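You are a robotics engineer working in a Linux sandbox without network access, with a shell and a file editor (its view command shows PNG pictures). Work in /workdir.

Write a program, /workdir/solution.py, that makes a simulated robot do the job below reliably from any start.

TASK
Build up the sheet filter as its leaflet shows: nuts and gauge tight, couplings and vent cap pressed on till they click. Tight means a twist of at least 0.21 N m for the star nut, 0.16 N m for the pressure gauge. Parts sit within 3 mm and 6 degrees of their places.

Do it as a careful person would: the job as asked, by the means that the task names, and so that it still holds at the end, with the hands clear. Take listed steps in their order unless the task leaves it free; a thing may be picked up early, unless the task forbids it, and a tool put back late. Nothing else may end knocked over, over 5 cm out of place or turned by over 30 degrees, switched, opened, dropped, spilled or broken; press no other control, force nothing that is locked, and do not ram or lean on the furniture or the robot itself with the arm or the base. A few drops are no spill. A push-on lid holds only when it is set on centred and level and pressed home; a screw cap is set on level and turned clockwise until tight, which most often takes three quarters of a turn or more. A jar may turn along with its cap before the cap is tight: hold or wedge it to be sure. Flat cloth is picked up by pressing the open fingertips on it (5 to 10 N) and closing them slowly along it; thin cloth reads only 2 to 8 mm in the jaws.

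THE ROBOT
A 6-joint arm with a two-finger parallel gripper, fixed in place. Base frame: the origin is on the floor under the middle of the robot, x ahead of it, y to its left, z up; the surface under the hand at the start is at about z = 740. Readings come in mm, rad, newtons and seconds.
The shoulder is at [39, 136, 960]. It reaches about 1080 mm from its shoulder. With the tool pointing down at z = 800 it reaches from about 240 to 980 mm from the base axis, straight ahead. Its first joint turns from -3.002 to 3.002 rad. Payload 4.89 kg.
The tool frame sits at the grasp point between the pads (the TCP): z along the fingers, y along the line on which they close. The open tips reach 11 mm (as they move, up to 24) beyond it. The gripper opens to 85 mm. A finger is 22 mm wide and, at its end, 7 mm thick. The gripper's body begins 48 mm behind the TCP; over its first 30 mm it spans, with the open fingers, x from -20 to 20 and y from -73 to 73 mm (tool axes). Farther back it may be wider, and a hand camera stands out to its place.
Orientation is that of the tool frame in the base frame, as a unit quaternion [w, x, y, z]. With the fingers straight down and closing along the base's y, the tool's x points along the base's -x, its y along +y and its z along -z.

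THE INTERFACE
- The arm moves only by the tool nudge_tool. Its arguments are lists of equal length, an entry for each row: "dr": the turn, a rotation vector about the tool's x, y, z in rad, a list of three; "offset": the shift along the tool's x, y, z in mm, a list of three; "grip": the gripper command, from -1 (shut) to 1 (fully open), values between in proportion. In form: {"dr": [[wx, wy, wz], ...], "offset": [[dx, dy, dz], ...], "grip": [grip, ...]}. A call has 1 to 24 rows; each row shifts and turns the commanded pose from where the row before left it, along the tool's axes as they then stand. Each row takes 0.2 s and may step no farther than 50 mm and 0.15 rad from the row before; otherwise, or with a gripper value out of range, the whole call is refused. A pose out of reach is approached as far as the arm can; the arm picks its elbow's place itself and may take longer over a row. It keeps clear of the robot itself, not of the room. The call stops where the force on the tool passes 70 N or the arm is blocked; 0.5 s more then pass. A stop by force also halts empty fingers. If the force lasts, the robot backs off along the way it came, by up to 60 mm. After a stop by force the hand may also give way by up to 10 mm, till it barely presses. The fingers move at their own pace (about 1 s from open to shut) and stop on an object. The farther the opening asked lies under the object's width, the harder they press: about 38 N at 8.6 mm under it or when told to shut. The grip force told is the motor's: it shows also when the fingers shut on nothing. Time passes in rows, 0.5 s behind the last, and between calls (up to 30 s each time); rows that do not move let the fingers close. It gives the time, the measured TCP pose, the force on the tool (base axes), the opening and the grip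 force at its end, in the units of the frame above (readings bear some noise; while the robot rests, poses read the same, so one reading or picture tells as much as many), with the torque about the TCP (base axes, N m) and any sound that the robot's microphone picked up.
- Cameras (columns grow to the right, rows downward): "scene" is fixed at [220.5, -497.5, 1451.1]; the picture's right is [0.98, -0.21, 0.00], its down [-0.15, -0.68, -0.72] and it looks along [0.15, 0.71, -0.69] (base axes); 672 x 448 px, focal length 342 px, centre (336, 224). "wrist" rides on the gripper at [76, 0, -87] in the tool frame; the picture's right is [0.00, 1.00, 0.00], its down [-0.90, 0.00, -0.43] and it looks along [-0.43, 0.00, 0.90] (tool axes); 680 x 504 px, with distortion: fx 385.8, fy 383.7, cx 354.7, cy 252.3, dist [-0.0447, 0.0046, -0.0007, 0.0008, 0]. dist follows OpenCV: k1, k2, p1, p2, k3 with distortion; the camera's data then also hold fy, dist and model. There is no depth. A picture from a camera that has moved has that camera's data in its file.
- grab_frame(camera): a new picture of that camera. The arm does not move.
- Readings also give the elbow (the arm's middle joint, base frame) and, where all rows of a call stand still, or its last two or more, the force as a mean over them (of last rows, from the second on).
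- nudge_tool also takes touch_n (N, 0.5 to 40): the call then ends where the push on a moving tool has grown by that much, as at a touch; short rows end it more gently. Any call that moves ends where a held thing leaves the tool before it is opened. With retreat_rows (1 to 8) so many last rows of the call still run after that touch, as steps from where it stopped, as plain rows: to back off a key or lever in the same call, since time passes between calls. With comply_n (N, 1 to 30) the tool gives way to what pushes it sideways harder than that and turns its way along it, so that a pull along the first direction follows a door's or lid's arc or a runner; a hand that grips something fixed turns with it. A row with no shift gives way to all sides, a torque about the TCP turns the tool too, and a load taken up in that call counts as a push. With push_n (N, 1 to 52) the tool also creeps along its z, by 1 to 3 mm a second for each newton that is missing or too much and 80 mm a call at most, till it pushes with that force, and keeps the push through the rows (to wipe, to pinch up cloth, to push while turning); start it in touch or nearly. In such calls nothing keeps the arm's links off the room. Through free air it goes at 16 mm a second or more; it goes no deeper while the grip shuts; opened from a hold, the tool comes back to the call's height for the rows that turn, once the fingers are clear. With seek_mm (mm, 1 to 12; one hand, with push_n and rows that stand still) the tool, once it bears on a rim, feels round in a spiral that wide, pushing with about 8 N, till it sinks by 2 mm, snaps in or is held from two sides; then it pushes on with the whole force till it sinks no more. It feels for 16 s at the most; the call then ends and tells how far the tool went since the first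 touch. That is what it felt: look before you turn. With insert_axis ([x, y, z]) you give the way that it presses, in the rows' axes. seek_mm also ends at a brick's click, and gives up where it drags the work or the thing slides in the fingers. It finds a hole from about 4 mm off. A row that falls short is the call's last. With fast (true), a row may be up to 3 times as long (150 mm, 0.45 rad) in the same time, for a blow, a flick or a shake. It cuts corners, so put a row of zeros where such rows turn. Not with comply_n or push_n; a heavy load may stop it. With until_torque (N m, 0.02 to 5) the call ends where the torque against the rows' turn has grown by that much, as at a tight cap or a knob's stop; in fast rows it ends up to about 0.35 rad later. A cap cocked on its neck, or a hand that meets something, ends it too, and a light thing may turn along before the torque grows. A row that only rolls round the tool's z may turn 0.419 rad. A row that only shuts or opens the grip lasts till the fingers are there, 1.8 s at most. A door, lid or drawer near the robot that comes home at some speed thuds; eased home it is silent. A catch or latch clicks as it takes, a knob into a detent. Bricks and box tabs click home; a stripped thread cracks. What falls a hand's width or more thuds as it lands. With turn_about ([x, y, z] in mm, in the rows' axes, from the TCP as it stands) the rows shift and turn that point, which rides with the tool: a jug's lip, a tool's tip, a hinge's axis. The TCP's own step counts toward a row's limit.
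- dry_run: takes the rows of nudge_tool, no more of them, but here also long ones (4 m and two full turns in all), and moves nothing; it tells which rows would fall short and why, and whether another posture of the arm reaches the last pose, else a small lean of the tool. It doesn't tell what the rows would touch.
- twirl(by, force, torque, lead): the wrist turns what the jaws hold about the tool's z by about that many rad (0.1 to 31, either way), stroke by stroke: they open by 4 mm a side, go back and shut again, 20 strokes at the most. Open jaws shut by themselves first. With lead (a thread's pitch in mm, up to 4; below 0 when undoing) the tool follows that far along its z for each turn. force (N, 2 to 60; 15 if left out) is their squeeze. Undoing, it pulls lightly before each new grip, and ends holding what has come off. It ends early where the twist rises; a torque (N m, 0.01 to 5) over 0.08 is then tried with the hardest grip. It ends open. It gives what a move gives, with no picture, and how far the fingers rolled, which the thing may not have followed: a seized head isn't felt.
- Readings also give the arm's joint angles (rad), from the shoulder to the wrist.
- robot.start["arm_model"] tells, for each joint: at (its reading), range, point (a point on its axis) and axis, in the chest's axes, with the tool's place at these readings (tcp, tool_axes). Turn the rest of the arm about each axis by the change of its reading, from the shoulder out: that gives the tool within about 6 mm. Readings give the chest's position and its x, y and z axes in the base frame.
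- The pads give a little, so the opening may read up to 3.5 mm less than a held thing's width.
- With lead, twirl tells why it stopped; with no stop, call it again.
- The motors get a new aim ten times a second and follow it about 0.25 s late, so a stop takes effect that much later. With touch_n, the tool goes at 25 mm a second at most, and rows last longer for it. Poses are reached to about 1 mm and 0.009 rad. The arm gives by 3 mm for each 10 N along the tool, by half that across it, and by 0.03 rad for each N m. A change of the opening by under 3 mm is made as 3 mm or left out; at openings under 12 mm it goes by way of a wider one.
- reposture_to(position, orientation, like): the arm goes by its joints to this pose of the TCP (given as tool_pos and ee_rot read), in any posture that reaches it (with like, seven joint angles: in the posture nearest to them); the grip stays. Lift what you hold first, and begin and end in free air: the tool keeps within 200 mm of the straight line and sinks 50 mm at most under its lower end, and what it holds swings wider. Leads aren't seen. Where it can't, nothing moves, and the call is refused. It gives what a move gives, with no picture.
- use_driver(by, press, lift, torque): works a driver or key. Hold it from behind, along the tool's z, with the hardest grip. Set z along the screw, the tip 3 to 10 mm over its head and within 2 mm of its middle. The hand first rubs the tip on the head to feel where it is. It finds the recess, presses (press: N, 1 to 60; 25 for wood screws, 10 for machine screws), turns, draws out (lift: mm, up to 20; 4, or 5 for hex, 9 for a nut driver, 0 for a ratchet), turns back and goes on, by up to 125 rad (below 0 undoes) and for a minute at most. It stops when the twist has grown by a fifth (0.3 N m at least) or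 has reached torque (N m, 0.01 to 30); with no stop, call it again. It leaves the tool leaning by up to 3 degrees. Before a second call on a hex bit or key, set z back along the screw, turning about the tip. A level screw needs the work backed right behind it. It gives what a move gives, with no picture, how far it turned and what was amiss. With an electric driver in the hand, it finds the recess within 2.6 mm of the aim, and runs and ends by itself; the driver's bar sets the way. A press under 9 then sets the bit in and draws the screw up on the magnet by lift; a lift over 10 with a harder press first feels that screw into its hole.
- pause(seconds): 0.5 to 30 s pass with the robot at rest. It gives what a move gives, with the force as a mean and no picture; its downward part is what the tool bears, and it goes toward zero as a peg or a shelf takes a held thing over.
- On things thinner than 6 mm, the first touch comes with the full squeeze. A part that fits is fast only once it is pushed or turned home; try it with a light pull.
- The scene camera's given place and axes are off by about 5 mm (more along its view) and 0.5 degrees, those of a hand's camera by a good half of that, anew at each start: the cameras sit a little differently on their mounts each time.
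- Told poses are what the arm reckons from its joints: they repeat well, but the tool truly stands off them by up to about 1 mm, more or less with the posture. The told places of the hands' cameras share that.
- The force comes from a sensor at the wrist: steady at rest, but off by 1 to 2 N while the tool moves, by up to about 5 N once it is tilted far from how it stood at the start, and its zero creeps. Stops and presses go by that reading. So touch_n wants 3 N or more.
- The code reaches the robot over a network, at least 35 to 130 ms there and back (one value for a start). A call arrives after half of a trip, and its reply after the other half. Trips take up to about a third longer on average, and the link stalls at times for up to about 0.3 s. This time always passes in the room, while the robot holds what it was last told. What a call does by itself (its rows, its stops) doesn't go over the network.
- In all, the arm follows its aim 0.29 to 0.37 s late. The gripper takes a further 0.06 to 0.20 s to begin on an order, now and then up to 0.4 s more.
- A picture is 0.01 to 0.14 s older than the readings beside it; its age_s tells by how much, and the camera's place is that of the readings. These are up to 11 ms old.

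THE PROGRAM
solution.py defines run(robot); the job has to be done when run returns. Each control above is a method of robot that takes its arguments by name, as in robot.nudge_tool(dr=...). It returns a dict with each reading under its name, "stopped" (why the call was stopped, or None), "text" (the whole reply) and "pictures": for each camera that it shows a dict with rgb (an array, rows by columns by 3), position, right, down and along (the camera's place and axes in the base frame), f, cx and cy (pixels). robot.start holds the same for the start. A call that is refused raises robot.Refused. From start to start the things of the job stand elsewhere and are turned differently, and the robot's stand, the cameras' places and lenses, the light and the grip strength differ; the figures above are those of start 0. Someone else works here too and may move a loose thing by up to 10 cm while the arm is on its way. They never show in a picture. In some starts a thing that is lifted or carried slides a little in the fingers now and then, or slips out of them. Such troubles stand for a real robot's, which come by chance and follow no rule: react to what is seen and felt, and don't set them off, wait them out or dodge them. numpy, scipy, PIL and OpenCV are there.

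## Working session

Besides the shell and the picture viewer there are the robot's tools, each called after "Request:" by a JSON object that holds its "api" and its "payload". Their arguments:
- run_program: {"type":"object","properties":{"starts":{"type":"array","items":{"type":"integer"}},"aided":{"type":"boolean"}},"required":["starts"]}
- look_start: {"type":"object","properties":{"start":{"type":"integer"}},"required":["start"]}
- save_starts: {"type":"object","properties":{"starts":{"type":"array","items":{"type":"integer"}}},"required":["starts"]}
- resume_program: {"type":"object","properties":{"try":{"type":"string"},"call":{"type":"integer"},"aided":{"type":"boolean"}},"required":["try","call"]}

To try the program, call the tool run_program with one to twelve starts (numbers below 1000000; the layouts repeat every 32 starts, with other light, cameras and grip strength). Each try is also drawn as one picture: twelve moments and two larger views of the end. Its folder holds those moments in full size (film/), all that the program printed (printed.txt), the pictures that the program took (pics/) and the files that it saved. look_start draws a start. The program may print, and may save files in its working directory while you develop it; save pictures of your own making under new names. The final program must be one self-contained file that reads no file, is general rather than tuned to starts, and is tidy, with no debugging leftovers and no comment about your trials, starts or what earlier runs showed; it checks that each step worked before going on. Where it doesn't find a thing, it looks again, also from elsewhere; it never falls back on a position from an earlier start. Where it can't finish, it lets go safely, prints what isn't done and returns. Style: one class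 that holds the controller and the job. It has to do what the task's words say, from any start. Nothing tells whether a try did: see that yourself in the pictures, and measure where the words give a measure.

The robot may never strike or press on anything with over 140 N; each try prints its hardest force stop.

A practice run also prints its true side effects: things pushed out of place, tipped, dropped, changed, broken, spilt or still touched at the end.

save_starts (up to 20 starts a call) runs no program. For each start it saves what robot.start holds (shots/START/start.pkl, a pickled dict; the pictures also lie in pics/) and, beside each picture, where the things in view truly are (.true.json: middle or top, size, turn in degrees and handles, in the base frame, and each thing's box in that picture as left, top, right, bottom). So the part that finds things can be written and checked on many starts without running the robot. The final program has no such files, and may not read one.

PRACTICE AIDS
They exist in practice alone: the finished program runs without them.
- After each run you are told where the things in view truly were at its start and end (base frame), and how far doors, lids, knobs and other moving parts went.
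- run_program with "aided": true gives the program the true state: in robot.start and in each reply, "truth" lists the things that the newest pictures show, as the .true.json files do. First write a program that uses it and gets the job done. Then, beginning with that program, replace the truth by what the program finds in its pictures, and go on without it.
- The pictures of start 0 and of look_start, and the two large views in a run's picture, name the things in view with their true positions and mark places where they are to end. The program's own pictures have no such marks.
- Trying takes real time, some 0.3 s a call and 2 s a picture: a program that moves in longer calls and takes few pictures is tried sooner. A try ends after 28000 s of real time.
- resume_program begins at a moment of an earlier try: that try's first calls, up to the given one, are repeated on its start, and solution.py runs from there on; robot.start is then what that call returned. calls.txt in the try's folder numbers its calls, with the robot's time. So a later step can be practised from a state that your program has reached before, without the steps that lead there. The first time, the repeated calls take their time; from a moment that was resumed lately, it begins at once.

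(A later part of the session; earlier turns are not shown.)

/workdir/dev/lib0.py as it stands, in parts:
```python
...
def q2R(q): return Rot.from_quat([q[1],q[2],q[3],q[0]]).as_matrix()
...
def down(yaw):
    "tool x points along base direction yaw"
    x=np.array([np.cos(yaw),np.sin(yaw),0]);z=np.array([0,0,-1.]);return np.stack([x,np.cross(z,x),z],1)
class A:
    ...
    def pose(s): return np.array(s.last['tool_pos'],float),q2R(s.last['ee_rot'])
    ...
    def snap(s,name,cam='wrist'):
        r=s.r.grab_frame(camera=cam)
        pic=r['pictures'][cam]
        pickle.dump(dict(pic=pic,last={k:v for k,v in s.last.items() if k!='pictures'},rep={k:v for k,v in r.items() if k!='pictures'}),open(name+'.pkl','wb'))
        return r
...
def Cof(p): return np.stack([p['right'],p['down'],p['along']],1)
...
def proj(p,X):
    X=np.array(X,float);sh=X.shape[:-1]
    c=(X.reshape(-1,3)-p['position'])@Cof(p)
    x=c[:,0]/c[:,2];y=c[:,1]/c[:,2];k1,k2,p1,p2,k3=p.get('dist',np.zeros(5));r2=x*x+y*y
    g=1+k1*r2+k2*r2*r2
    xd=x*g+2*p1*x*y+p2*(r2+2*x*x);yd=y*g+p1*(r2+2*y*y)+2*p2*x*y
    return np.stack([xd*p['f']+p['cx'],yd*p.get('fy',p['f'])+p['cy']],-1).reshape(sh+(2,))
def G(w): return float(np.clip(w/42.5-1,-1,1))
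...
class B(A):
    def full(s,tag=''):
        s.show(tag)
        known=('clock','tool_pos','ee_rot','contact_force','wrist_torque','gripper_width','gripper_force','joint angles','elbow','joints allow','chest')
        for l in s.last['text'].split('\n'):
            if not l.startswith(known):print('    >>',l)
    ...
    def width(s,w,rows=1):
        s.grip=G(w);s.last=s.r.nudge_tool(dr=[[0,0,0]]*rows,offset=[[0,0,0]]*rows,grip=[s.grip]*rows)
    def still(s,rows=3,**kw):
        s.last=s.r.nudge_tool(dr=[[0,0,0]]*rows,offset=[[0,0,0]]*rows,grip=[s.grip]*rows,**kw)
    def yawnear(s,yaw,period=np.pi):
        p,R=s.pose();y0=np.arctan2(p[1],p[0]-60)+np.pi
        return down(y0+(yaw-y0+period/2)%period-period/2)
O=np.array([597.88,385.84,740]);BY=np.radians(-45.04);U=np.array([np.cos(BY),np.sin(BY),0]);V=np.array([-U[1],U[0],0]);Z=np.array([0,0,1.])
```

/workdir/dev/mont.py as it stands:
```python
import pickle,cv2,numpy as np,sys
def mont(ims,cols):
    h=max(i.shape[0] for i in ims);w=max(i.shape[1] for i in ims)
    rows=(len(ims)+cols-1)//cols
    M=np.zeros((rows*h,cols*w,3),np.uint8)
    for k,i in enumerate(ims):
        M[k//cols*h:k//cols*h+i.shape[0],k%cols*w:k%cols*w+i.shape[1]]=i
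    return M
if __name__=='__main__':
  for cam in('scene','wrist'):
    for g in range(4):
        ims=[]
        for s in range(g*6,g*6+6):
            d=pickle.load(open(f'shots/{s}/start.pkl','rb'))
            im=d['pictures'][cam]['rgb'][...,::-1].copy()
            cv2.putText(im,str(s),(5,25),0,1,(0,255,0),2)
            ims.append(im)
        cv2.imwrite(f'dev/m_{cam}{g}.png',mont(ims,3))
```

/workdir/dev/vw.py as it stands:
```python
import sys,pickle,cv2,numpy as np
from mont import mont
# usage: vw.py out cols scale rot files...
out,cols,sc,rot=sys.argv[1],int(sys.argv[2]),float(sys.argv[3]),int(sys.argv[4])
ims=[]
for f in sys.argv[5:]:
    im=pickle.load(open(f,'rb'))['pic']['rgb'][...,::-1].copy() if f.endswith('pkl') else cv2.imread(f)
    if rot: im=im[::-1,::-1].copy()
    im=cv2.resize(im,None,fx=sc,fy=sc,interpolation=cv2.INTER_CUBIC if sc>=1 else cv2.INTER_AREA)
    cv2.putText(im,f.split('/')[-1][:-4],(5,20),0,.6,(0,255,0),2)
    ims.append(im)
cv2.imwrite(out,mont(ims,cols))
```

```bash
cd /workdir; cat >> dev/lib0.py <<'E'
np.set_printoptions(precision=2,suppress=True,linewidth=200)
CAL=np.array([-1.587,.488,4.114,-.00236,.00288,.00152])
def cor(p,x=CAL):
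    x=np.array(x);C=Cof(p);q=dict(p);q['position']=p['position']+C@x[:3];C=C@Rot.from_rotvec(x[3:6]).as_matrix();q['right'],q['down'],q['along']=C.T;return q
def intool(p):
    q=dict(p);q['position']=np.array([76.2,0,-86.9]);q['right'],q['down'],q['along']=np.array([[0,1,0],[-.9026,0,-.4305],[-.4305,0,.9026]]);return cor(q)
def circ(p,c,r,win=2.5,n=48):
    c=np.array(c,float);a=np.arange(n)*2*np.pi/n;D=np.c_[np.cos(a),np.sin(a),0*a]
    img=np.sqrt(p['rgb'].astype(np.float32))
    for w in (win,win*.6,1.):
        t=np.linspace(-w,w,41)
        X=c+D[:,None]*(r+t)[None,:,None]
        m=proj(p,X).astype(np.float32)
        pr=cv2.remap(img,m[...,0],m[...,1],cv2.INTER_CUBIC)
        pr=cv2.GaussianBlur(pr,(0,0),sigmaX=.3/(t[1]-t[0]),sigmaY=.7)
        g=np.linalg.norm(np.gradient(pr,axis=1),axis=2)
        k=g[:,1:-1].argmax(1)+1;i=np.arange(n)
        d=t[k]+(t[1]-t[0])*np.clip(.5*(g[i,k-1]-g[i,k+1])/(g[i,k-1]-2*g[i,k]+g[i,k+1]-1e-9),-1,1)
        A=np.c_[D[:,:2],np.ones(n)];W=np.ones(n)
        for _ in range(6):
            x=np.linalg.lstsq(A*W[:,None],d*W,rcond=None)[0];e=d-A@x;W=1/np.sqrt(1+(e/.25)**2)**1.5
        c[:2]+=x[:2];r+=x[2]
    return c,r,np.mean(np.abs(e)<.3)
class C(B):
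    def __init__(s,robot):
        super().__init__(robot);s.pc,s.Rc=s.pose()
        s.grip=G(s.last['gripper_width']-(3 if s.last['gripper_force']>5 else 0)-(6 if s.last['gripper_force']>28 else 0))
    def sync(s): s.pc,s.Rc=s.pose()
    def go(s,p,R=None,grip=None,step=45,rstep=.13,**kw):
        if R is None:R=s.Rc
        p=np.array(p,float);p0,R0=s.pc,s.Rc
        rv=Rot.from_matrix(R0.T@R).as_rotvec();d=p-p0
        n=max(1,int(np.ceil(np.linalg.norm(d)/step)),int(np.ceil(np.linalg.norm(rv)/rstep)))
        dr=[];off=[];Rc=R0
        for i in range(n):
            off.append((Rc.T@d/n).tolist());dr.append((rv/n).tolist());Rc=Rc@Rot.from_rotvec(rv/n).as_matrix()
        for i in range(0,n,24):
            s.last=s.r.nudge_tool(dr=dr[i:i+24],offset=off[i:i+24],grip=[s.grip]*len(dr[i:i+24]),**kw)
            if s.last['stopped'] or 'push_n' in kw:
                pm,Rm=s.pose()
                if 'touch_n' in kw and np.linalg.norm(d)>0:
                    f=(pm-p0)@d/(d@d);s.pc=p0+f*d;s.Rc=R0@Rot.from_rotvec(rv*f).as_matrix()
                else:s.sync()
                return s.last
        s.pc,s.Rc=p,R
        return s.last
    def fine(s,p,R,n=3,tol=.3):
        p=np.array(p,float);s.go(p,R)
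        for i in range(n):
            e=s.pose()[0]-p;e[2]=0
            if np.linalg.norm(e)<tol:break
            s.go(s.pc-e,R)
        return i
    def up(s,z): s.go([*s.pc[:2],z])
    def holes(s,name,zt):
        pic=intool(s.snap(name)['pictures']['wrist'])
        h=[circ(pic,[x,0,zt],5) for x in(52,-52)];print('holes',h)
        return h[0][0],h[1][0]
E
cat > dev/e1.py <<'E'
def run(robot):
    a=C(robot)
    c=[357,477];z0=752
    a.go([*c,920]);a.width(64);R=a.yawnear(np.radians(-56));a.go([*c,830],R)
    a.fine([*c,750.5+20.6],R);a.width(49);a.full('grip')
    off=a.pose()[0][2]-z0
    a.up(920);R=down(BY+np.pi);a.go([*O[:2],920],R);a.still(1)
    h0,h1=a.holes('held',off-4)
    m=(h0+h1)/2;m[2]=0;dy=np.arctan2(*(h0-h1)[1::-1]);R=R@Rot.from_rotvec([0,0,-dy]).as_matrix()
    c=O-R@m
    for du,dv in [(0,0),(0,0),(.7,0),(-.7,0),(0,.7),(0,-.7),(1.4,0),(-1.4,0),(0,1.4),(0,-1.4),(2,0),(-2,0),(0,2),(0,-2)]:
        t=c+du*U+dv*V
        a.fine(t+Z*(128+off+1.5),R);p1=a.pose()[0]
        a.go(a.pc-Z*8,R,step=1,touch_n=6);p2=a.pose()[0]
        print(du,dv,'before',(p1-c)@U,(p1-c)@V,'after',(p2-c)@U,(p2-c)@V,'bottom',p2[2]-off-740,a.last['contact_force'],bool(a.last['stopped']))
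        if du==dv==0:a.snap('in')
        a.up(868+off+4)
    a.holes('held2',off-4)
    a.fine(c+Z*(128+off+1.5),R);a.go(a.pc-Z*8,R,step=1,touch_n=6);a.full('in')
    if a.last['stopped']:return
    a.go([*a.pc[:2],778+off-2],R,step=4,touch_n=6);a.full('down');a.snap('down');a.snap('sdown','scene')
    print(a.pose()[0][2]-off-740)
    a.width(64);a.full('open');a.up(920);a.snap('after')
E
cat dev/lib0.py dev/e1.py > solution.py
```

```text
(no output)
```

Request:
{"api": "run_program", "payload": {"starts": [0], "aided": true}}

```text
start 0: the program ran to its end; ended at 113 s after 100 calls; force stops 0; side effects: none; picture: runs/009_start0/film.png
truly, at the start (base frame, mm): filter sheet middle [357.0, 477.0, 754.0], turned -56.0 degrees; filter plate middle [562.0, 96.0, 746.0], turned 84.0 degrees; filter sheet middle [425.0, 523.0, 754.0], turned -56.0 degrees; filter plate middle [472.0, 257.0, 746.0], turned -50.0 degrees; filter sheet middle [493.0, 570.0, 754.0], turned -56.0 degrees; filter plate middle [785.0, 223.0, 746.0], turned -13.0 degrees; filter sheet middle [560.0, 616.0, 754.0], turned -56.0 degrees; pressure cover middle [789.0, 383.0, 752.0], turned 136.0 degrees; thrust collar middle [934.0, 322.0, 744.0], turned -93.0 degrees; thrust collar middle [677.0, 37.0, 744.0], turned 88.0 degrees; star nut middle [752.0, 79.0, 750.0], turned 137.0 degrees; star nut middle [972.0, 220.0, 750.0], turned -116.0 degrees; pressure gauge middle [158.0, 402.0, 755.0], turned -73.0 degrees; hose coupling middle [371.0, 353.0, 750.0], turned -63.0 degrees; hose coupling middle [293.0, 389.0, 750.0], turned -71.0 degrees
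truly, at the end (base frame, mm): filter sheet middle [598.0, 384.0, 850.0], turned 135.0 degrees; filter plate middle [562.0, 96.0, 746.0], turned 84.0 degrees; filter sheet middle [425.0, 523.0, 754.0], turned -56.0 degrees; filter plate middle [472.0, 257.0, 746.0], turned -50.0 degrees; filter sheet middle [493.0, 570.0, 754.0], turned -56.0 degrees; filter plate middle [785.0, 223.0, 746.0], turned -13.0 degrees; filter sheet middle [560.0, 616.0, 754.0], turned -56.0 degrees; pressure cover middle [789.0, 383.0, 752.0], turned 136.0 degrees; thrust collar middle [677.0, 37.0, 744.0], turned 88.0 degrees; star nut middle [752.0, 79.0, 750.0], turned 137.0 degrees; star nut middle [972.0, 220.0, 750.0], turned -116.0 degrees; pressure gauge middle [158.0, 402.0, 755.0], turned -73.0 degrees; hose coupling middle [371.0, 353.0, 750.0], turned -63.0 degrees; hose coupling middle [293.0, 389.0, 750.0], turned -71.0 degrees; vent cap middle [725.0, 480.0, 749.0], turned -147.0 degrees; sheet rest middle [459.0, 547.0, 746.0], turned -56.0 degrees
5328 after -0.6432793225140501 0.3360401990405678 bottom 121.20000000000005 [0.1, 0.2, 0.1] False
0 0.7 before -0.21941028008847838 0.9020216783074485 after -0.21950901081241744 1.0434430000812647 bottom 121.20000000000005 [0.4, 0.4, 0.4] False
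0 -0.7 before -0.14746548515233232 -0.8656954785028015 after -0.2891829990979655 -0.44153024390545287 bottom 121.5 [-2.2, 2.2, 0.9] False
1.4 0 before 1.6197580180383029 -0.08664407469781575 after 1.478435426988426 -0.22816412719557097 bottom 130.60000000000002 [0.7, 0.4, 0.6] True
-1.4 0 before -1.2796259051340926 0.26488524989593404 after -1.3505833928308884 0.6183891889683842 bottom 121.30000000000007 [0.2, 0.1, 0.1] False
0 1.4 before -0.007525124237682113 1.255723078827817 after 0.0632349020111955 1.1850617833028785 bottom 129.70000000000005 [-0.2, -0.4, -0.2] True
0 -1.4 before -0.07631053600777883 -1.5020420611229244 after -0.21783058850549383 -1.3607194700730874 bottom 129.80000000000007 [1.2, 0.6, 0.6] True
2 0 before 2.4679897565091413 0.3382122749671865 after 2.397130999536365 0.5502948922659011 bottom 130.4000000000001 [0.6, 0.6, 0.8] True
-2 0 before -1.5621723565098675 -0.15957617687327197 after -1.4208497654600707 -0.01805612437559712 bottom 121.10000000000002 [0.6, 0.1, 0.4] False
0 2 before -0.21950901081241744 1.0434430000812647 after -0.21950901081241744 1.0434430000812647 bottom 129.10000000000002 [-0.9, -0.2, -0.4] True
0 -2 before -0.2179293192293927 -1.2192981482993113 after -0.14716929298055534 -1.2899594438242097 bottom 129.9000000000001 [1.6, 2.8, 0.9] True
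holes [(array([52.73,  0.13, 14.8 ]), np.float64(4.8773016992433735), np.float64(0.9791666666666666)), (array([-49.59,   0.56,  14.8 ]), np.float64(4.798484699231254), np.float64(0.9791666666666666))]
in t 108.5 p [598.4, 384.9, 879.9] q [-0.004, 0.384, 0.924, -0.004] F [-1.9, 1.2, 0.8] T [0.03, 0.06, 0.01] w 52.0 17.1 stop None
down t 110.2 p [598.0, 384.7, 869.1] q [-0.002, 0.384, 0.923, -0.004] F [-0.1, 0.5, 0.5] T [-0.01, 0.0, 0.03] w 52.0 16.9 stop stopped in row 6: the force on the tool changed by as much as was asked; the commanded pose now lies on the row's line, as far along as the tool got
    >> stopped in row 6: the force on the tool changed by as much as was asked; the commanded pose now lies on the row's line, as far along as the tool got
110.30000000000007
open t 111.6 p [598.0, 384.7, 869.1] q [-0.002, 0.384, 0.923, -0.004] F [0.5, 0.1, 0.1] T [-0.01, 0.08, 0.02] w 64.3 0.1 stop None
    >> mean force: [0.31, 0.11, 0.16]
```

```bash
cd /workdir; cut -c1-300 runs/009_start0/printed.txt
```

```text
grip t 13.1 p [357.5, 477.1, 770.8] q [0.002, 0.882, -0.471, -0.001] F [0.5, -0.1, 0.1] T [-0.03, 0.09, 0.02] w 52.0 17.5 stop None
    >> mean force: [0.32, 0.03, 0.14]
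holes [(array([52.61,  0.14, 14.8 ]), np.float64(4.886129468709185), np.float64(0.9583333333333334)), (array([-50.11,   0.82,  14.8 ]), np.float64(3.7892970053154587), np.float64(0.7291666666666666))]
0 0 before -0.07739657397106815 0.053592478388691654 after -0.218521703573027 -0.37077021765657525 bottom 120.70000000000005 [0.4, -0.1, -0.1] False
0 0 before -0.3603379482425993 0.1948163387145895 after -0.07798895831470244 0.9021204090314278 bottom 121.90000000000009 [-2.6, 3.0, 1.9] False
0.7 0 before 0.9126514091693829 -0.08713772831751097 after -0.36043667896653836 0.33623766048840564 bottom 121.30000000000007 [0.3, 0.3, -0.2] False
-0.7 0 before -0.5724205655412736 0.12395758174185328 after -0.6432793225140501 0.3360401990405678 bottom 121.20000000000005 [0.1, 0.2, 0.1] False
0 0.7 before -0.21941028008847838 0.9020216783074485 after -0.21950901081241744 1.0434430000812647 bottom 121.20000000000005 [0.4, 0.4, 0.4] False
0 -0.7 before -0.14746548515233232 -0.8656954785028015 after -0.2891829990979655 -0.44153024390545287 bottom 121.5 [-2.2, 2.2, 0.9] False
1.4 0 before 1.6197580180383029 -0.08664407469781575 after 1.478435426988426 -0.22816412719557097 bottom 130.60000000000002 [0.7, 0.4, 0.6] True
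-1.4 0 before -1.2796259051340926 0.26488524989593404 after -1.3505833928308884 0.6183891889683842 bottom 121.30000000000007 [0.2, 0.1, 0.1] False
0 1.4 before -0.007525124237682113 1.255723078827817 after 0.0632349020111955 1.1850617833028785 bottom 129.70000000000005 [-0.2, -0.4, -0.2] True
0 -1.4 before -0.07631053600777883 -1.5020420611229244 after -0.21783058850549383 -1.3607194700730874 bottom 129.80000000000007 [1.2, 0.6, 0.6] True
2 0 before 2.4679897565091413 0.3382122749671865 after 2.397130999536365 0.5502948922659011 bottom 130.4000000000001 [0.6, 0.6, 0.8] True
-2 0 before -1.5621723565098675 -0.15957617687327197 after -1.4208497654600707 -0.01805612437559712 bottom 121.10000000000002 [0.6, 0.1, 0.4] False
0 2 before -0.21950901081241744 1.0434430000812647 after -0.21950901081241744 1.0434430000812647 bottom 129.10000000000002 [-0.9, -0.2, -0.4] True
0 -2 before -0.2179293192293927 -1.2192981482993113 after -0.14716929298055534 -1.2899594438242097 bottom 129.9000000000001 [1.6, 2.8, 0.9] True
holes [(array([52.73,  0.13, 14.8 ]), np.float64(4.8773016992433735), np.float64(0.9791666666666666)), (array([-49.59,   0.56,  14.8 ]), np.float64(4.798484699231254), np.float64(0.9791666666666666))]
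in t 108.5 p [598.4, 384.9, 879.9] q [-0.004, 0.384, 0.924, -0.004] F [-1.9, 1.2, 0.8] T [0.03, 0.06, 0.01] w 52.0 17.1 stop None
down t 110.2 p [598.0, 384.7, 869.1] q [-0.002, 0.384, 0.923, -0.004] F [-0.1, 0.5, 0.5] T [-0.01, 0.0, 0.03] w 52.0 16.9 stop stopped in row 6: the force on the tool changed by as much as was asked; the commanded pose now lies on the row's line, as far along as the tool got
    >> stopped in row 6: the force on the tool changed by as much as was asked; the commanded pose now lies on the row's line, as far along as the tool got
110.30000000000007
open t 111.6 p [598.0, 384.7, 869.1] q [-0.002, 0.384, 0.923, -0.004] F [0.5, 0.1, 0.1] T [-0.01, 0.08, 0.02] w 64.3 0.1 stop None
    >> mean force: [0.31, 0.11, 0.16]
```

```bash
cd /workdir/dev; python3 - <<'E'
import pickle,cv2,numpy as np
from mont import mont
ims=[]
for s in range(8,32):
    if s in(20,29):continue
    im=pickle.load(open(f'../shots/{s}/start.pkl','rb'))['pictures']['wrist']['rgb'][...,::-1].copy()
    im=cv2.resize(im,None,fx=.6,fy=.6,interpolation=cv2.INTER_AREA);cv2.putText(im,str(s),(5,25),0,1,(0,255,0),2);ims.append(im)
cv2.imwrite('a.png',mont(ims,5))
E
python3 vw.py b.png 3 1 0 ../runs/007_start0/held0.pkl ../runs/009_start0/held.pkl ../runs/009_start0/down.pkl
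```

```text
(no output)
```

View /workdir/dev/a.png

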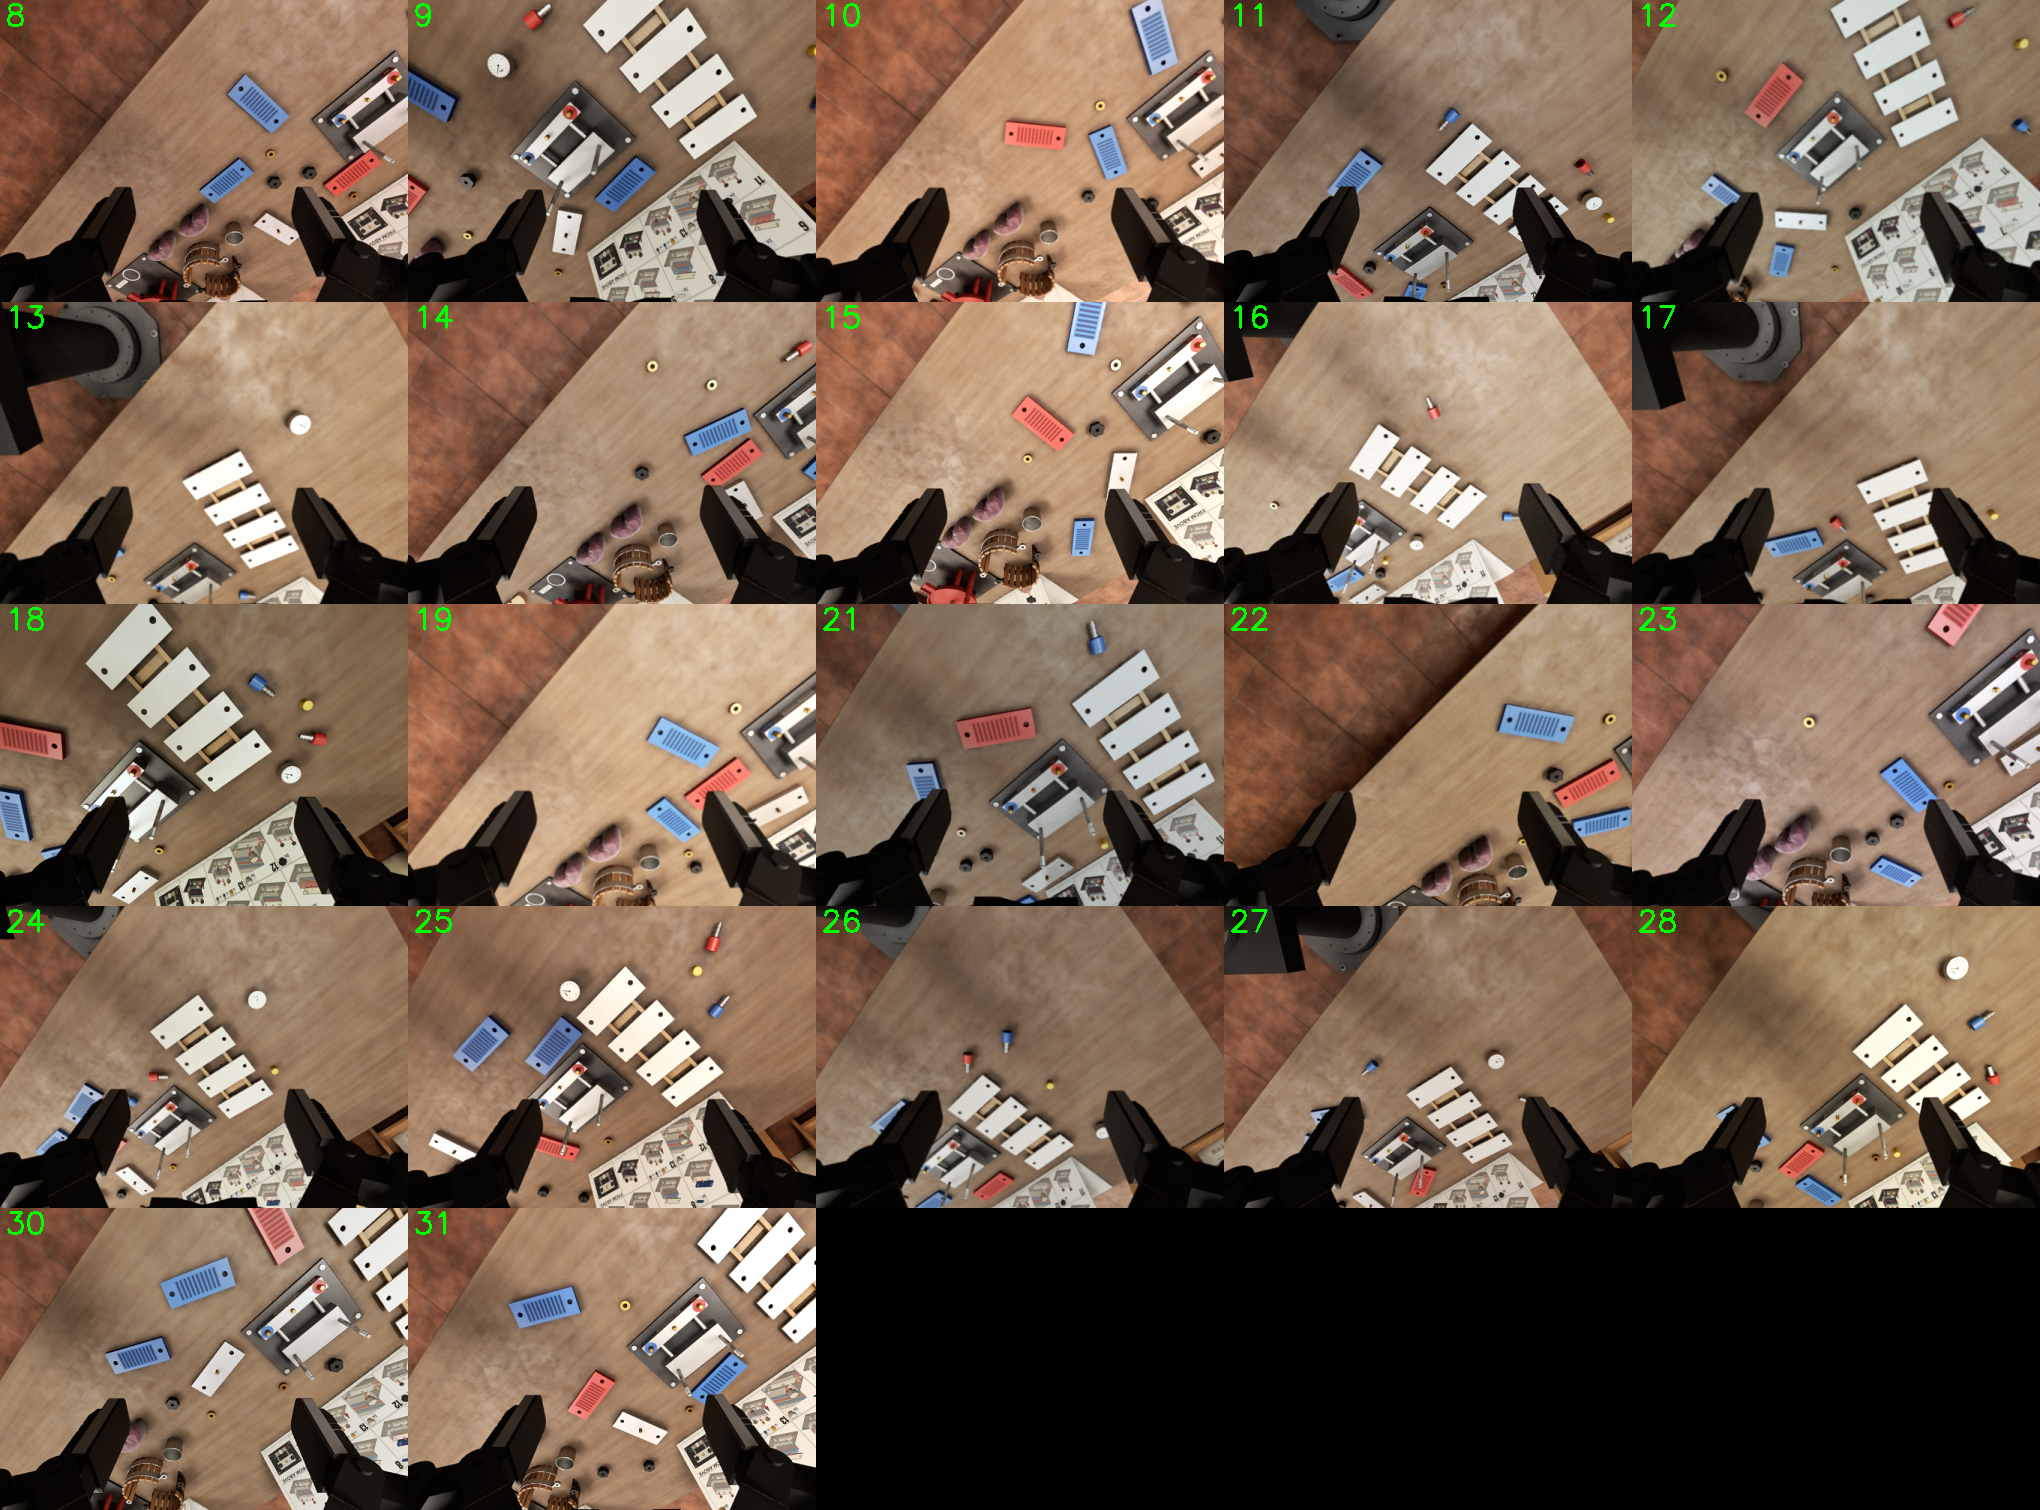

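View /workdir/dev/b.png

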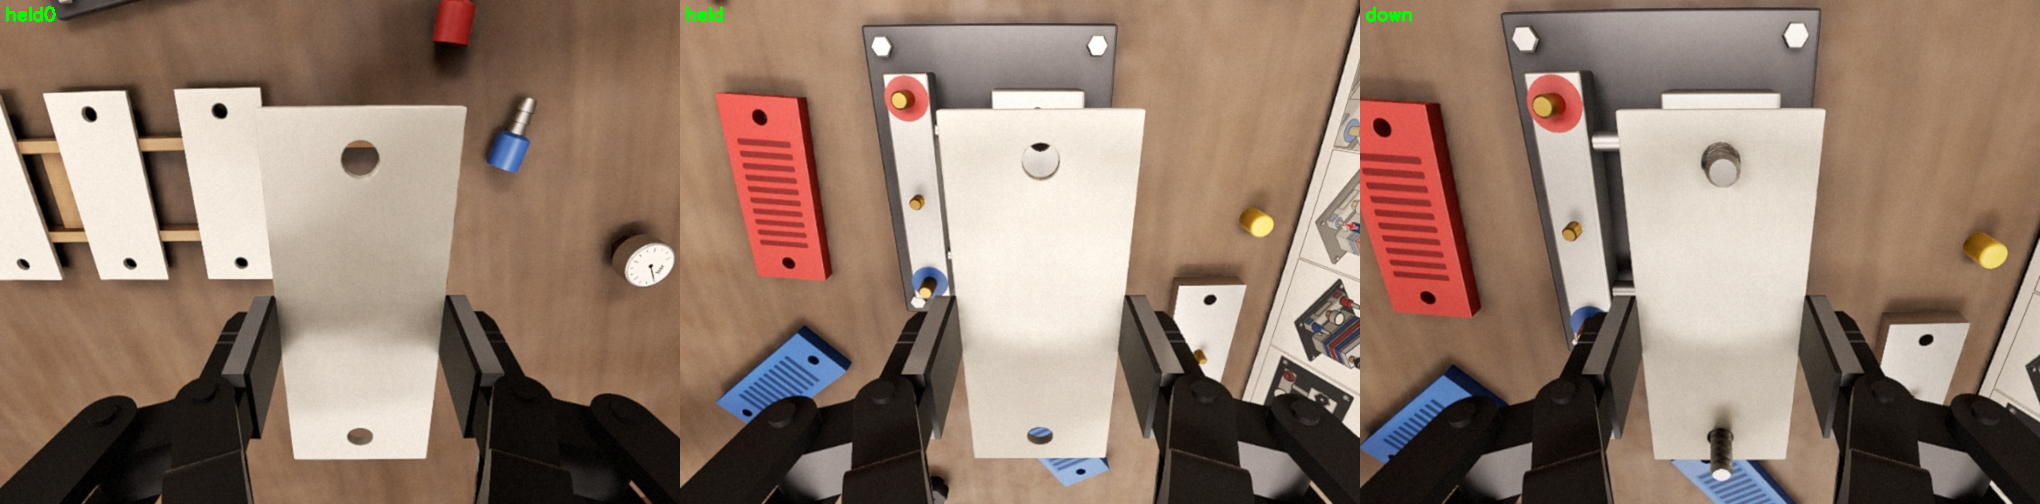

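```bash
cd /workdir/dev; export OMP_NUM_THREADS=1 OPENBLAS_NUM_THREADS=1; cat > vis.py <<'E'
from collections import namedtuple

import cv2
import numpy as np
from scipy.spatial.transform import Rotation

UP = np.array([0.0, 0.0, 1.0])
View = namedtuple("View", "rgb soft origin axes focal centre dist")


def turn(rotvec):
    return Rotation.from_rotvec(rotvec).as_matrix()


def heading(angle):
    return np.array([np.cos(angle), np.sin(angle), 0.0])


def make_view(picture, mount):
    rgb = picture["rgb"].astype(np.float32)
    axes = np.column_stack([picture["right"], picture["down"], picture["along"]])
    view = View(rgb, np.sqrt(rgb + 4), np.array(picture["position"], float), axes,
                np.array([picture["f"], picture.get("fy", picture["f"])]),
                np.array([picture["cx"], picture["cy"]]), picture.get("dist", np.zeros(5)))
    return remount(view, mount)


def remount(view, mount):
    return view._replace(origin=view.origin + view.axes @ mount[:3], axes=view.axes @ turn(mount[3:6]))


def project(view, points):
    local = (points - view.origin) @ view.axes
    depth = np.maximum(local[..., 2], 1.0)
    x, y = np.clip(local[..., 0] / depth, -1.5, 1.5), np.clip(local[..., 1] / depth, -1.5, 1.5)
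    k1, k2, p1, p2, k3 = view.dist
    r2 = x * x + y * y
    gain = 1 + r2 * (k1 + r2 * (k2 + r2 * k3))
    bent = [x * gain + 2 * p1 * x * y + p2 * (r2 + 2 * x * x), y * gain + p1 * (r2 + 2 * y * y) + 2 * p2 * x * y]
    return np.stack(bent, -1) * view.focal + view.centre


def lookup(image, pixels, how=cv2.INTER_LINEAR):
    return cv2.remap(image, pixels.astype(np.float32), None, how, borderMode=cv2.BORDER_REPLICATE)


def ring(x, y, z, radius, count=32, hole=False):
    angle = (np.arange(count) + 0.5) * 2 * np.pi / count
    out = np.column_stack([np.cos(angle), np.sin(angle), np.zeros(count)])
    return np.hstack([[x, y, z] + radius * out, -out if hole else out])


def border(corners, z, gap=2.5):
    rows = []
    corners = np.array(corners, float)
    for a, b in zip(corners, np.roll(corners, -1, 0)):
        length = np.linalg.norm(b - a)
        along = (b - a) / length
        count = max(1, round((length - 2) / gap))
        for s in 1 + (np.arange(count) + 0.5) * (length - 2) / count:
            rows.append([*(a + s * along), z, along[1], -along[0], 0])
    return np.array(rows)


def oblong(x, y, z, length, width, gap=2.5):
    return border(np.array([[1, 1], [-1, 1], [-1, -1], [1, -1]]) * [length / 2, width / 2] + [x, y], z, gap)


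def find_edges(view, points, normals, span, first=0.4):
    """Pixels of the first clear edge met along each normal, the normals in the picture, and which were found."""
    at = project(view, points)
    tangent = project(view, points + np.cross(UP, normals)) - at
    across = np.column_stack([tangent[:, 1], -tangent[:, 0]]) / (np.linalg.norm(tangent, axis=1)[:, None] + 1e-9)
    scale = np.sum((project(view, points + normals) - at) * across, 1)
    across *= np.sign(scale)[:, None]
    reach = np.maximum(np.abs(scale) * span, 2.0)
    steps = np.arange(-reach.max() - 1, reach.max() + 1.01, 0.25)
    line = at[:, None] + steps[None, :, None] * across[:, None]
    side = across[:, None, ::-1] * [1, -1]
    profile = sum(lookup(view.soft, line + k * side, cv2.INTER_CUBIC) for k in (-1, 0, 1)) / 3
    profile = cv2.GaussianBlur(profile, (13, 1), 2.0)
    slope = np.linalg.norm(np.gradient(profile, axis=1), axis=2) * 4
    middle = slope[:, 1:-1] * (np.abs(steps[1:-1]) <= reach[:, None])
    peak = (middle >= slope[:, :-2]) & (middle > slope[:, 2:]) & (middle > 0.3)
    peak &= middle >= first * (middle * peak).max(1, keepdims=True)
    k, i = peak.argmax(1) + 1, np.arange(len(at))
    left, top, right = slope[i, k - 1], slope[i, k], slope[i, k + 1]
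    shift = steps[k] + 0.125 * np.clip((left - right) / np.minimum(left - 2 * top + right, -1e-6), -1, 1)
    inside = np.all((at > 4) & (at < np.array(view.rgb.shape[1::-1]) - 5), 1)
    return at + shift[:, None] * across, across, peak.any(1) & inside


def solve(residual, x, prior, spread, scale, rounds=4):
    """Robust Gauss-Newton fit of x, which is held to its prior by the given spreads."""
    for _ in range(rounds):
        r = residual(x)
        jacobian = np.column_stack([(residual(x + step) - r) * 1e3 for step in np.diag(spread * 1e-3)])
        weight = 1 / (1 + (r / scale) ** 2) ** 2
        normal = jacobian.T @ (jacobian * weight[:, None]) + np.eye(len(x))
        x = x - spread * np.linalg.solve(normal, jacobian.T @ (r * weight) + (x - prior) / spread)
    return x


def fit_outline(view, outline, place, axes, spread, spans=(4, 2, 1)):
    """Lays an outline on the picture's edges: shift (3), turn (3) and growth, as far as spread lets each."""
    spread = np.array(spread, float) + 1e-6
    x = np.zeros(7)

    def posed(x):
        turned = axes @ turn(x[3:6])
        normals = outline[:, 3:] @ turned.T
        return place + axes @ x[:3] + outline[:, :3] @ turned.T + x[6] * normals, normals

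    for span in spans:
        edges, across, found = find_edges(view, *posed(x), span)

        def residual(x):
            return np.sum((project(view, posed(x)[0]) - edges) * across, 1) * found

        pixel = view.focal[0] / np.linalg.norm(place - view.origin)
        x = solve(residual, x, np.zeros(7), spread, max(0.8, 0.6 * span * pixel))
    return place + axes @ x[:3], axes @ turn(x[3:6]), found & (np.abs(residual(x)) < 1.0), x[6]


FLAT = np.vstack([oblong(0, 0, 0, 130, 52), ring(52, 0, 0, 4.9, hole=True), ring(-52, 0, 0, 4.9, hole=True)])
E
cat > t.py <<'E'
from vis import *
from lib0 import q2R,CAL
import pickle,time
np.set_printoptions(precision=3,suppress=True,linewidth=200)
for f in('007_start0/held0','007_start0/over0','009_start0/held','009_start0/held2','009_start0/down'):
    d=pickle.load(open(f'../runs/{f}.pkl','rb'));v=make_view(d['pic'],CAL);p=np.array(d['last']['tool_pos']);R=q2R(d['last']['ee_rot'])
    t=time.time()
    c,A,ok,g=fit_outline(v,FLAT,p+R@[0,0,15],R@np.diag([1,-1,-1]),[5,2,5,.03,.1,.05,.3])
    print(f,R.T@(c-p),Rotation.from_matrix(R.T@A@np.diag([1,-1,-1])).as_rotvec(),ok.mean(),g,time.time()-t)
E
python3 t.py; python3 - <<'E'
import pickle,numpy as np
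from lib0 import *
for s in range(0,32,4):
    d=pickle.load(open(f'../shots/{s}/start.pkl','rb'));p=d['pictures']['wrist'];R=q2R(d['ee_rot']);print(R.T@(p['position']-d['tool_pos']),(R.T@p['along']).round(3).tolist(),p['f'],p['cx'],p['cy'],p['dist'][0],p['rgb'].shape)
E
```

```text
007_start0/held0 [ 0.773 -0.173 16.679] [-0.002 -0.009 -0.004] 0.9029126213592233 0.08675981985188433 0.016654253005981445
007_start0/over0 [ 1.006  0.543 16.244] [-0.001  0.001 -0.005] 0.9611650485436893 -0.008982704355053458 0.014247894287109375
009_start0/held [ 0.35   0.616 17.345] [-0.003 -0.002 -0.002] 0.9368932038834952 -0.06002216849207606 0.014336347579956055
009_start0/held2 [ 0.477  0.503 17.191] [ 0.001 -0.007 -0.003] 0.9611650485436893 -0.046814819796382676 0.013517379760742188
009_start0/down [-0.     0.456 16.314] [-0.    -0.001 -0.003] 0.8786407766990292 -0.17386008298697112 0.013486146926879883
[ 76.33   0.1  -86.85] [-0.429, -0.0, 0.903] 385.8 354.7 252.3 -0.0447 (504, 680, 3)
[ 76.4  -0.3 -86.8] [-0.429, -0.002, 0.903] 385.8 354.7 252.3 -0.0447 (504, 680, 3)
[ 76.5  -0.3 -86.9] [-0.43, -0.001, 0.903] 385.8 354.7 252.3 -0.0447 (504, 680, 3)
[ 76.3  -0.2 -86.9] [-0.431, -0.001, 0.903] 385.8 354.7 252.3 -0.0447 (504, 680, 3)
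[ 76.77   0.15 -86.25] [-0.431, -0.001, 0.902] 385.8 354.7 252.3 -0.0447 (504, 680, 3)
[ 75.9   -0.07 -87.1 ] [-0.43, -0.0, 0.903] 385.8 354.7 252.3 -0.0447 (504, 680, 3)
[ 76.2  -0.4 -86.6] [-0.432, 0.0, 0.902] 385.8 354.7 252.3 -0.0447 (504, 680, 3)
[ 76.3   -0.41 -87.  ] [-0.431, -0.002, 0.902] 385.8 354.7 252.3 -0.0447 (504, 680, 3)
```

```bash
cd /workdir/dev; python3 - <<'E'
import pickle,numpy as np,glob
from lib0 import *
Ct=np.array([[0,1,0],[-.9026,0,-.4305],[-.4305,0,.9026]]).T
for f in sorted(glob.glob('../runs/00[679]*/*.pkl')):
    d=pickle.load(open(f,'rb'));p=d['pic']
    if 'fy' not in p:continue
    l=d['last'];R=Cof(p)@Ct.T
    print(f[8:],R.T@(p['position']-l['tool_pos']),Rot.from_matrix(R.T@q2R(l['ee_rot'])).as_rotvec()*1000,p['age_s'])
E
```

```text
006_start0/b0.pkl [ 76.19   0.1  -87.12] [ 1.14 -0.84 -3.53] 0.016
006_start0/b1.pkl [ 76.22  -0.16 -86.79] [ 1.04 -0.44 -0.57] 0.03
006_start0/b2.pkl [ 76.05  -0.05 -86.72] [ 0.79  0.28 -2.34] 0.034
006_start0/b3.pkl [ 75.97   0.13 -86.87] [-0.74 -0.34 -2.22] 0.018
006_start0/b4.pkl [ 76.48   0.23 -86.85] [ 0.76  0.31 -2.17] 0.034
006_start0/b5.pkl [ 76.17   0.17 -86.65] [ 1.03  0.18 -2.96] 0.028
006_start0/b6.pkl [ 76.26  -0.14 -87.01] [ 1.33 -0.19 -0.64] 0.016
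006_start0/b7.pkl [ 76.21  -0.33 -86.75] [ 0.22  0.7  -1.53] 0.022
006_start0/b8.pkl [ 76.53  -0.57 -87.07] [-0.51 -0.65 -2.27] 0.038
006_start0/b9.pkl [ 76.21  -0.45 -86.96] [ 0.68 -1.41 -1.45] 0.045
006_start0/cb0.pkl [ 76.18  -0.04 -87.02] [ 2.41  0.62 -1.63] 0.022
006_start0/cb1.pkl [ 76.24  -0.47 -86.81] [-1.55 -1.46 -2.73] 0.039
006_start0/cb2.pkl [ 75.93  -0.16 -87.11] [ 0.89  0.3  -2.18] 0.019
006_start0/collar0.pkl [ 76.36   0.06 -86.79] [ 1.45  0.93 -2.84] 0.033
006_start0/collar1.pkl [ 76.05  -0.01 -86.87] [-0.49  0.61 -1.71] 0.027
006_start0/collar2.pkl [ 76.2   -0.15 -87.19] [ 0.38  0.29 -2.58] 0.02
006_start0/cover0.pkl [ 76.22   0.22 -86.63] [ 0.78 -0.2  -2.14] 0.035
006_start0/cover2.pkl [ 76.34   0.47 -86.95] [ 0.85 -1.68 -1.3 ] 0.033
006_start0/cr0.pkl [ 76.01  -0.   -86.79] [-0.36  1.07 -1.36] 0.036
006_start0/cr2.pkl [ 75.91   0.01 -86.97] [ 0.6  -0.51 -2.88] 0.039
006_start0/gauge0.pkl [ 76.42  -0.24 -87.03] [ 0.69 -1.55 -2.16] 0.029
006_start0/gauge1.pkl [ 76.11  -0.41 -86.66] [-1.48  0.32 -0.5 ] 0.026
006_start0/gauge2.pkl [ 76.14  -0.2  -86.82] [ 0.87  1.14 -1.75] 0.017
006_start0/nut0.pkl [ 76.48  -0.08 -86.97] [ 1.33 -0.21 -1.44] 0.036
006_start0/nut1.pkl [ 76.02  -0.11 -86.77] [-1.97 -0.3  -1.22] 0.02
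006_start0/nut2.pkl [ 76.2    0.04 -86.99] [-0.24  0.89 -1.88] 0.036
006_start0/red0.pkl [ 76.15  -0.29 -87.08] [ 0.94 -0.24 -0.04] 0.024
006_start0/red2.pkl [ 75.88  -0.07 -86.96] [ 0.53 -0.38 -1.2 ] 0.025
007_start0/held0.pkl [ 76.07  -0.43 -86.78] [-0.76  0.74 -1.27] 0.021
007_start0/over0.pkl [ 76.41   0.21 -86.76] [ 0.01 -0.55 -0.54] 0.036
009_start0/after.pkl [ 76.4    0.12 -86.69] [ 0.76 -2.13 -1.69] 0.036
009_start0/down.pkl [ 75.97   0.09 -86.9 ] [-0.06 -2.11 -1.25] 0.018
009_start0/held.pkl [ 76.38   0.26 -86.71] [ 1.19  0.05 -2.27] 0.04
009_start0/held2.pkl [ 76.52   0.12 -86.56] [ 1.39  1.01 -1.62] 0.014
009_start0/in.pkl [ 76.45  -0.05 -86.67] [ 1.43 -1.21 -1.68] 0.038
```

```bash
cd /workdir; cat > dev/e1.py <<'E'
def run(robot):
    a=C(robot)
    R=down(np.radians(130));a.go([472,257,900],R);a.go([472,257,790],R);a.still(2)
    base=None
    seq=[(0,0,0)]+[(.25,0,0)]*6+[(0,-.25,0)]*6+[(0,0,-.5)]*3+[(0,0,20),(0,0,-20),(10,10,0),(-10,-10,0),(-10,0,0),(10,0,0),(0,0,5),(0,0,-5),(0,0,-3),(0,0,-3)]
    for d in seq:
        a.go(a.pc+d,R)
        pic=a.snap('x')['pictures']['wrist'];v=make_view(pic,CAL)
        c,A,ok,g=fit_outline(v,FLAT,np.array([472,257,752.]),turn([0,0,np.radians(-50)]),[3,3,3,.02,.02,.03,.3])
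        rel=R@np.array([[0,1,0],[-.9026,0,-.4305],[-.4305,0,.9026]]).T@v.axes.T@(v.origin-c)
        row=np.r_[a.pose()[0]-a.pc,pic['position']-a.pc,rel-a.pc,c]
        if base is None:base=row.copy();base[:3]=0;base[3:6]-=row[:3];base[6:9]-=row[:3]
        r=row-base
        print(d,'tool',r[:3],'cam',r[3:6],'vis',r[6:9],'obj',r[9:],a.last['joint angles'])
E
cat dev/lib0.py dev/vis.py dev/e1.py > solution.py
```

```text
(no output)
```

Request:
{"api": "run_program", "payload": {"starts": [0], "aided": true}}

```text
start 0: the program ran to its end; ended at 30 s after 55 calls; force stops 0; side effects: none; picture: runs/010_start0/film.png
truly, at the start (base frame, mm): filter sheet middle [357.0, 477.0, 754.0], turned -56.0 degrees; filter plate middle [562.0, 96.0, 746.0], turned 84.0 degrees; filter sheet middle [425.0, 523.0, 754.0], turned -56.0 degrees; filter plate middle [472.0, 257.0, 746.0], turned -50.0 degrees; filter sheet middle [493.0, 570.0, 754.0], turned -56.0 degrees; filter plate middle [785.0, 223.0, 746.0], turned -13.0 degrees; filter sheet middle [560.0, 616.0, 754.0], turned -56.0 degrees; pressure cover middle [789.0, 383.0, 752.0], turned 136.0 degrees; thrust collar middle [934.0, 322.0, 744.0], turned -93.0 degrees; thrust collar middle [677.0, 37.0, 744.0], turned 88.0 degrees; star nut middle [752.0, 79.0, 750.0], turned 137.0 degrees; star nut middle [972.0, 220.0, 750.0], turned -116.0 degrees; pressure gauge middle [158.0, 402.0, 755.0], turned -73.0 degrees; hose coupling middle [371.0, 353.0, 750.0], turned -63.0 degrees; hose coupling middle [293.0, 389.0, 750.0], turned -71.0 degrees
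truly, at the end (base frame, mm): filter sheet middle [357.0, 477.0, 754.0], turned -56.0 degrees; filter plate middle [562.0, 96.0, 746.0], turned 84.0 degrees; filter sheet middle [425.0, 523.0, 754.0], turned -56.0 degrees; filter plate middle [472.0, 257.0, 746.0], turned -50.0 degrees; filter plate middle [785.0, 223.0, 746.0], turned -13.0 degrees; pressure cover middle [789.0, 383.0, 752.0], turned 136.0 degrees; thrust collar middle [677.0, 37.0, 744.0], turned 88.0 degrees; star nut middle [752.0, 79.0, 750.0], turned 137.0 degrees; star nut middle [972.0, 220.0, 750.0], turned -116.0 degrees; pressure gauge middle [158.0, 402.0, 755.0], turned -73.0 degrees; hose coupling middle [371.0, 353.0, 750.0], turned -63.0 degrees; hose coupling middle [293.0, 389.0, 750.0], turned -71.0 degrees; sheet rest middle [459.0, 547.0, 746.0], turned -56.0 degrees
-0.82  0.37] obj [-0.29  0.16  0.23] [0.276, 0.358, 0.0, 2.194, 2.55, 1.571, 1.145]
(0, -0.25, 0) tool [-0.5 -0.4  0.6] cam [-1.  -0.4  0.5] vis [-0.65 -0.53  0.38] obj [-0.34  0.12  0.13] [0.276, 0.358, 0.0, 2.194, 2.55, 1.571, 1.145]
(0, -0.25, 0) tool [-0.5  -0.15  0.6 ] cam [-1.   -0.15  0.6 ] vis [-0.63 -0.28  0.37] obj [-0.36  0.13  0.24] [0.276, 0.358, 0.0, 2.194, 2.55, 1.571, 1.145]
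(0, -0.25, 0) tool [-0.5  0.1  0.6] cam [-1.   0.1  0.6] vis [-0.64 -0.03  0.37] obj [-0.35  0.12  0.24] [0.276, 0.358, 0.0, 2.194, 2.55, 1.571, 1.145]
(0, 0, -0.5) tool [-0.8 -0.9  0. ] cam [-0.9 -0.8  0. ] vis [-0.78 -1.03 -0.16] obj [-0.11  0.22  0.18] [0.272, 0.358, 0.0, 2.196, 2.555, 1.571, 1.143]
(0, 0, -0.5) tool [-0.9 -0.9  0.5] cam [-1.  -0.7  0.5] vis [-0.86 -1.02  0.36] obj [-0.13  0.29  0.16] [0.274, 0.358, 0.0, 2.196, 2.553, 1.571, 1.143]
(0, 0, -0.5) tool [-0.7 -1.  -0.1] cam [-0.9 -0.9  0. ] vis [-0.81 -1.03 -0.15] obj [-0.09  0.07  0.18] [0.274, 0.361, 0.0, 2.197, 2.557, 1.571, 1.143]
(0, 0, 20) tool [-0.8  0.   0. ] cam [-1.2  0.1 -0.1] vis [-0.79 -0.03  0.19] obj [-0.26  0.16 -0.27] [0.276, 0.314, 0.0, 2.183, 2.498, 1.571, 1.145]
(0, 0, -20) tool [-0.9 -0.3 -0.1] cam [-0.8 -0.3  0. ] vis [-0.79 -0.47 -0.16] obj [-0.05  0.16  0.15] [0.274, 0.361, 0.0, 2.196, 2.557, 1.571, 1.145]
(10, 10, 0) tool [-0.6 -0.2 -0.1] cam [-0.7 -0.2 -0.1] vis [-0.53 -0.41 -0.35] obj [-0.21  0.12  0.27] [0.29, 0.386, 0.0, 2.155, 2.539, 1.573, 1.159]
(-10, -10, 0) tool [-0.5 -0.3  0. ] cam [-0.6 -0.5  0. ] vis [-0.41 -0.46 -0.07] obj [-0.1   0.02  0.08] [0.274, 0.361, 0.0, 2.196, 2.559, 1.571, 1.145]
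(-10, 0, 0) tool [-0.7 -0.3 -0.3] cam [-0.4 -0.5 -0.2] vis [-0.53 -0.59 -0.31] obj [0.17 0.05 0.18] [0.279, 0.349, 0.0, 2.22, 2.567, 1.571, 1.15]
(10, 0, 0) tool [-0.5 -0.2  0. ] cam [-0.6 -0.5  0.1] vis [-0.56 -0.63 -0.08] obj [-0.11  0.09  0.18] [0.274, 0.361, 0.0, 2.196, 2.555, 1.571, 1.145]
(0, 0, 5) tool [-0.8 -0.5  0.1] cam [-0.9 -0.6  0. ] vis [-0.79 -0.62 -0.05] obj [-0.16 -0.02  0.07] [0.274, 0.349, 0.0, 2.194, 2.541, 1.571, 1.145]
(0, 0, -5) tool [-0.6 -0.5  0.1] cam [-0.6 -0.3  0.1] vis [-0.51 -0.57 -0.04] obj [-0.04  0.28  0.15] [0.274, 0.361, 0.0, 2.196, 2.557, 1.571, 1.145]
(0, 0, -3) tool [-0.7 -0.2 -0.2] cam [-0.7 -0.4 -0.3] vis [-0.6  -0.61 -0.42] obj [-0.16  0.16  0.12] [0.274, 0.37, 0.0, 2.197, 2.566, 1.571, 1.145]
(0, 0, -3) tool [-0.6 -0.4 -0.4] cam [-0.6 -0.3 -0.5] vis [-0.55 -0.66 -0.6 ] obj [-0.14  0.3   0.1 ] [0.274, 0.377, 0.0, 2.199, 2.574, 1.571, 1.145]
```

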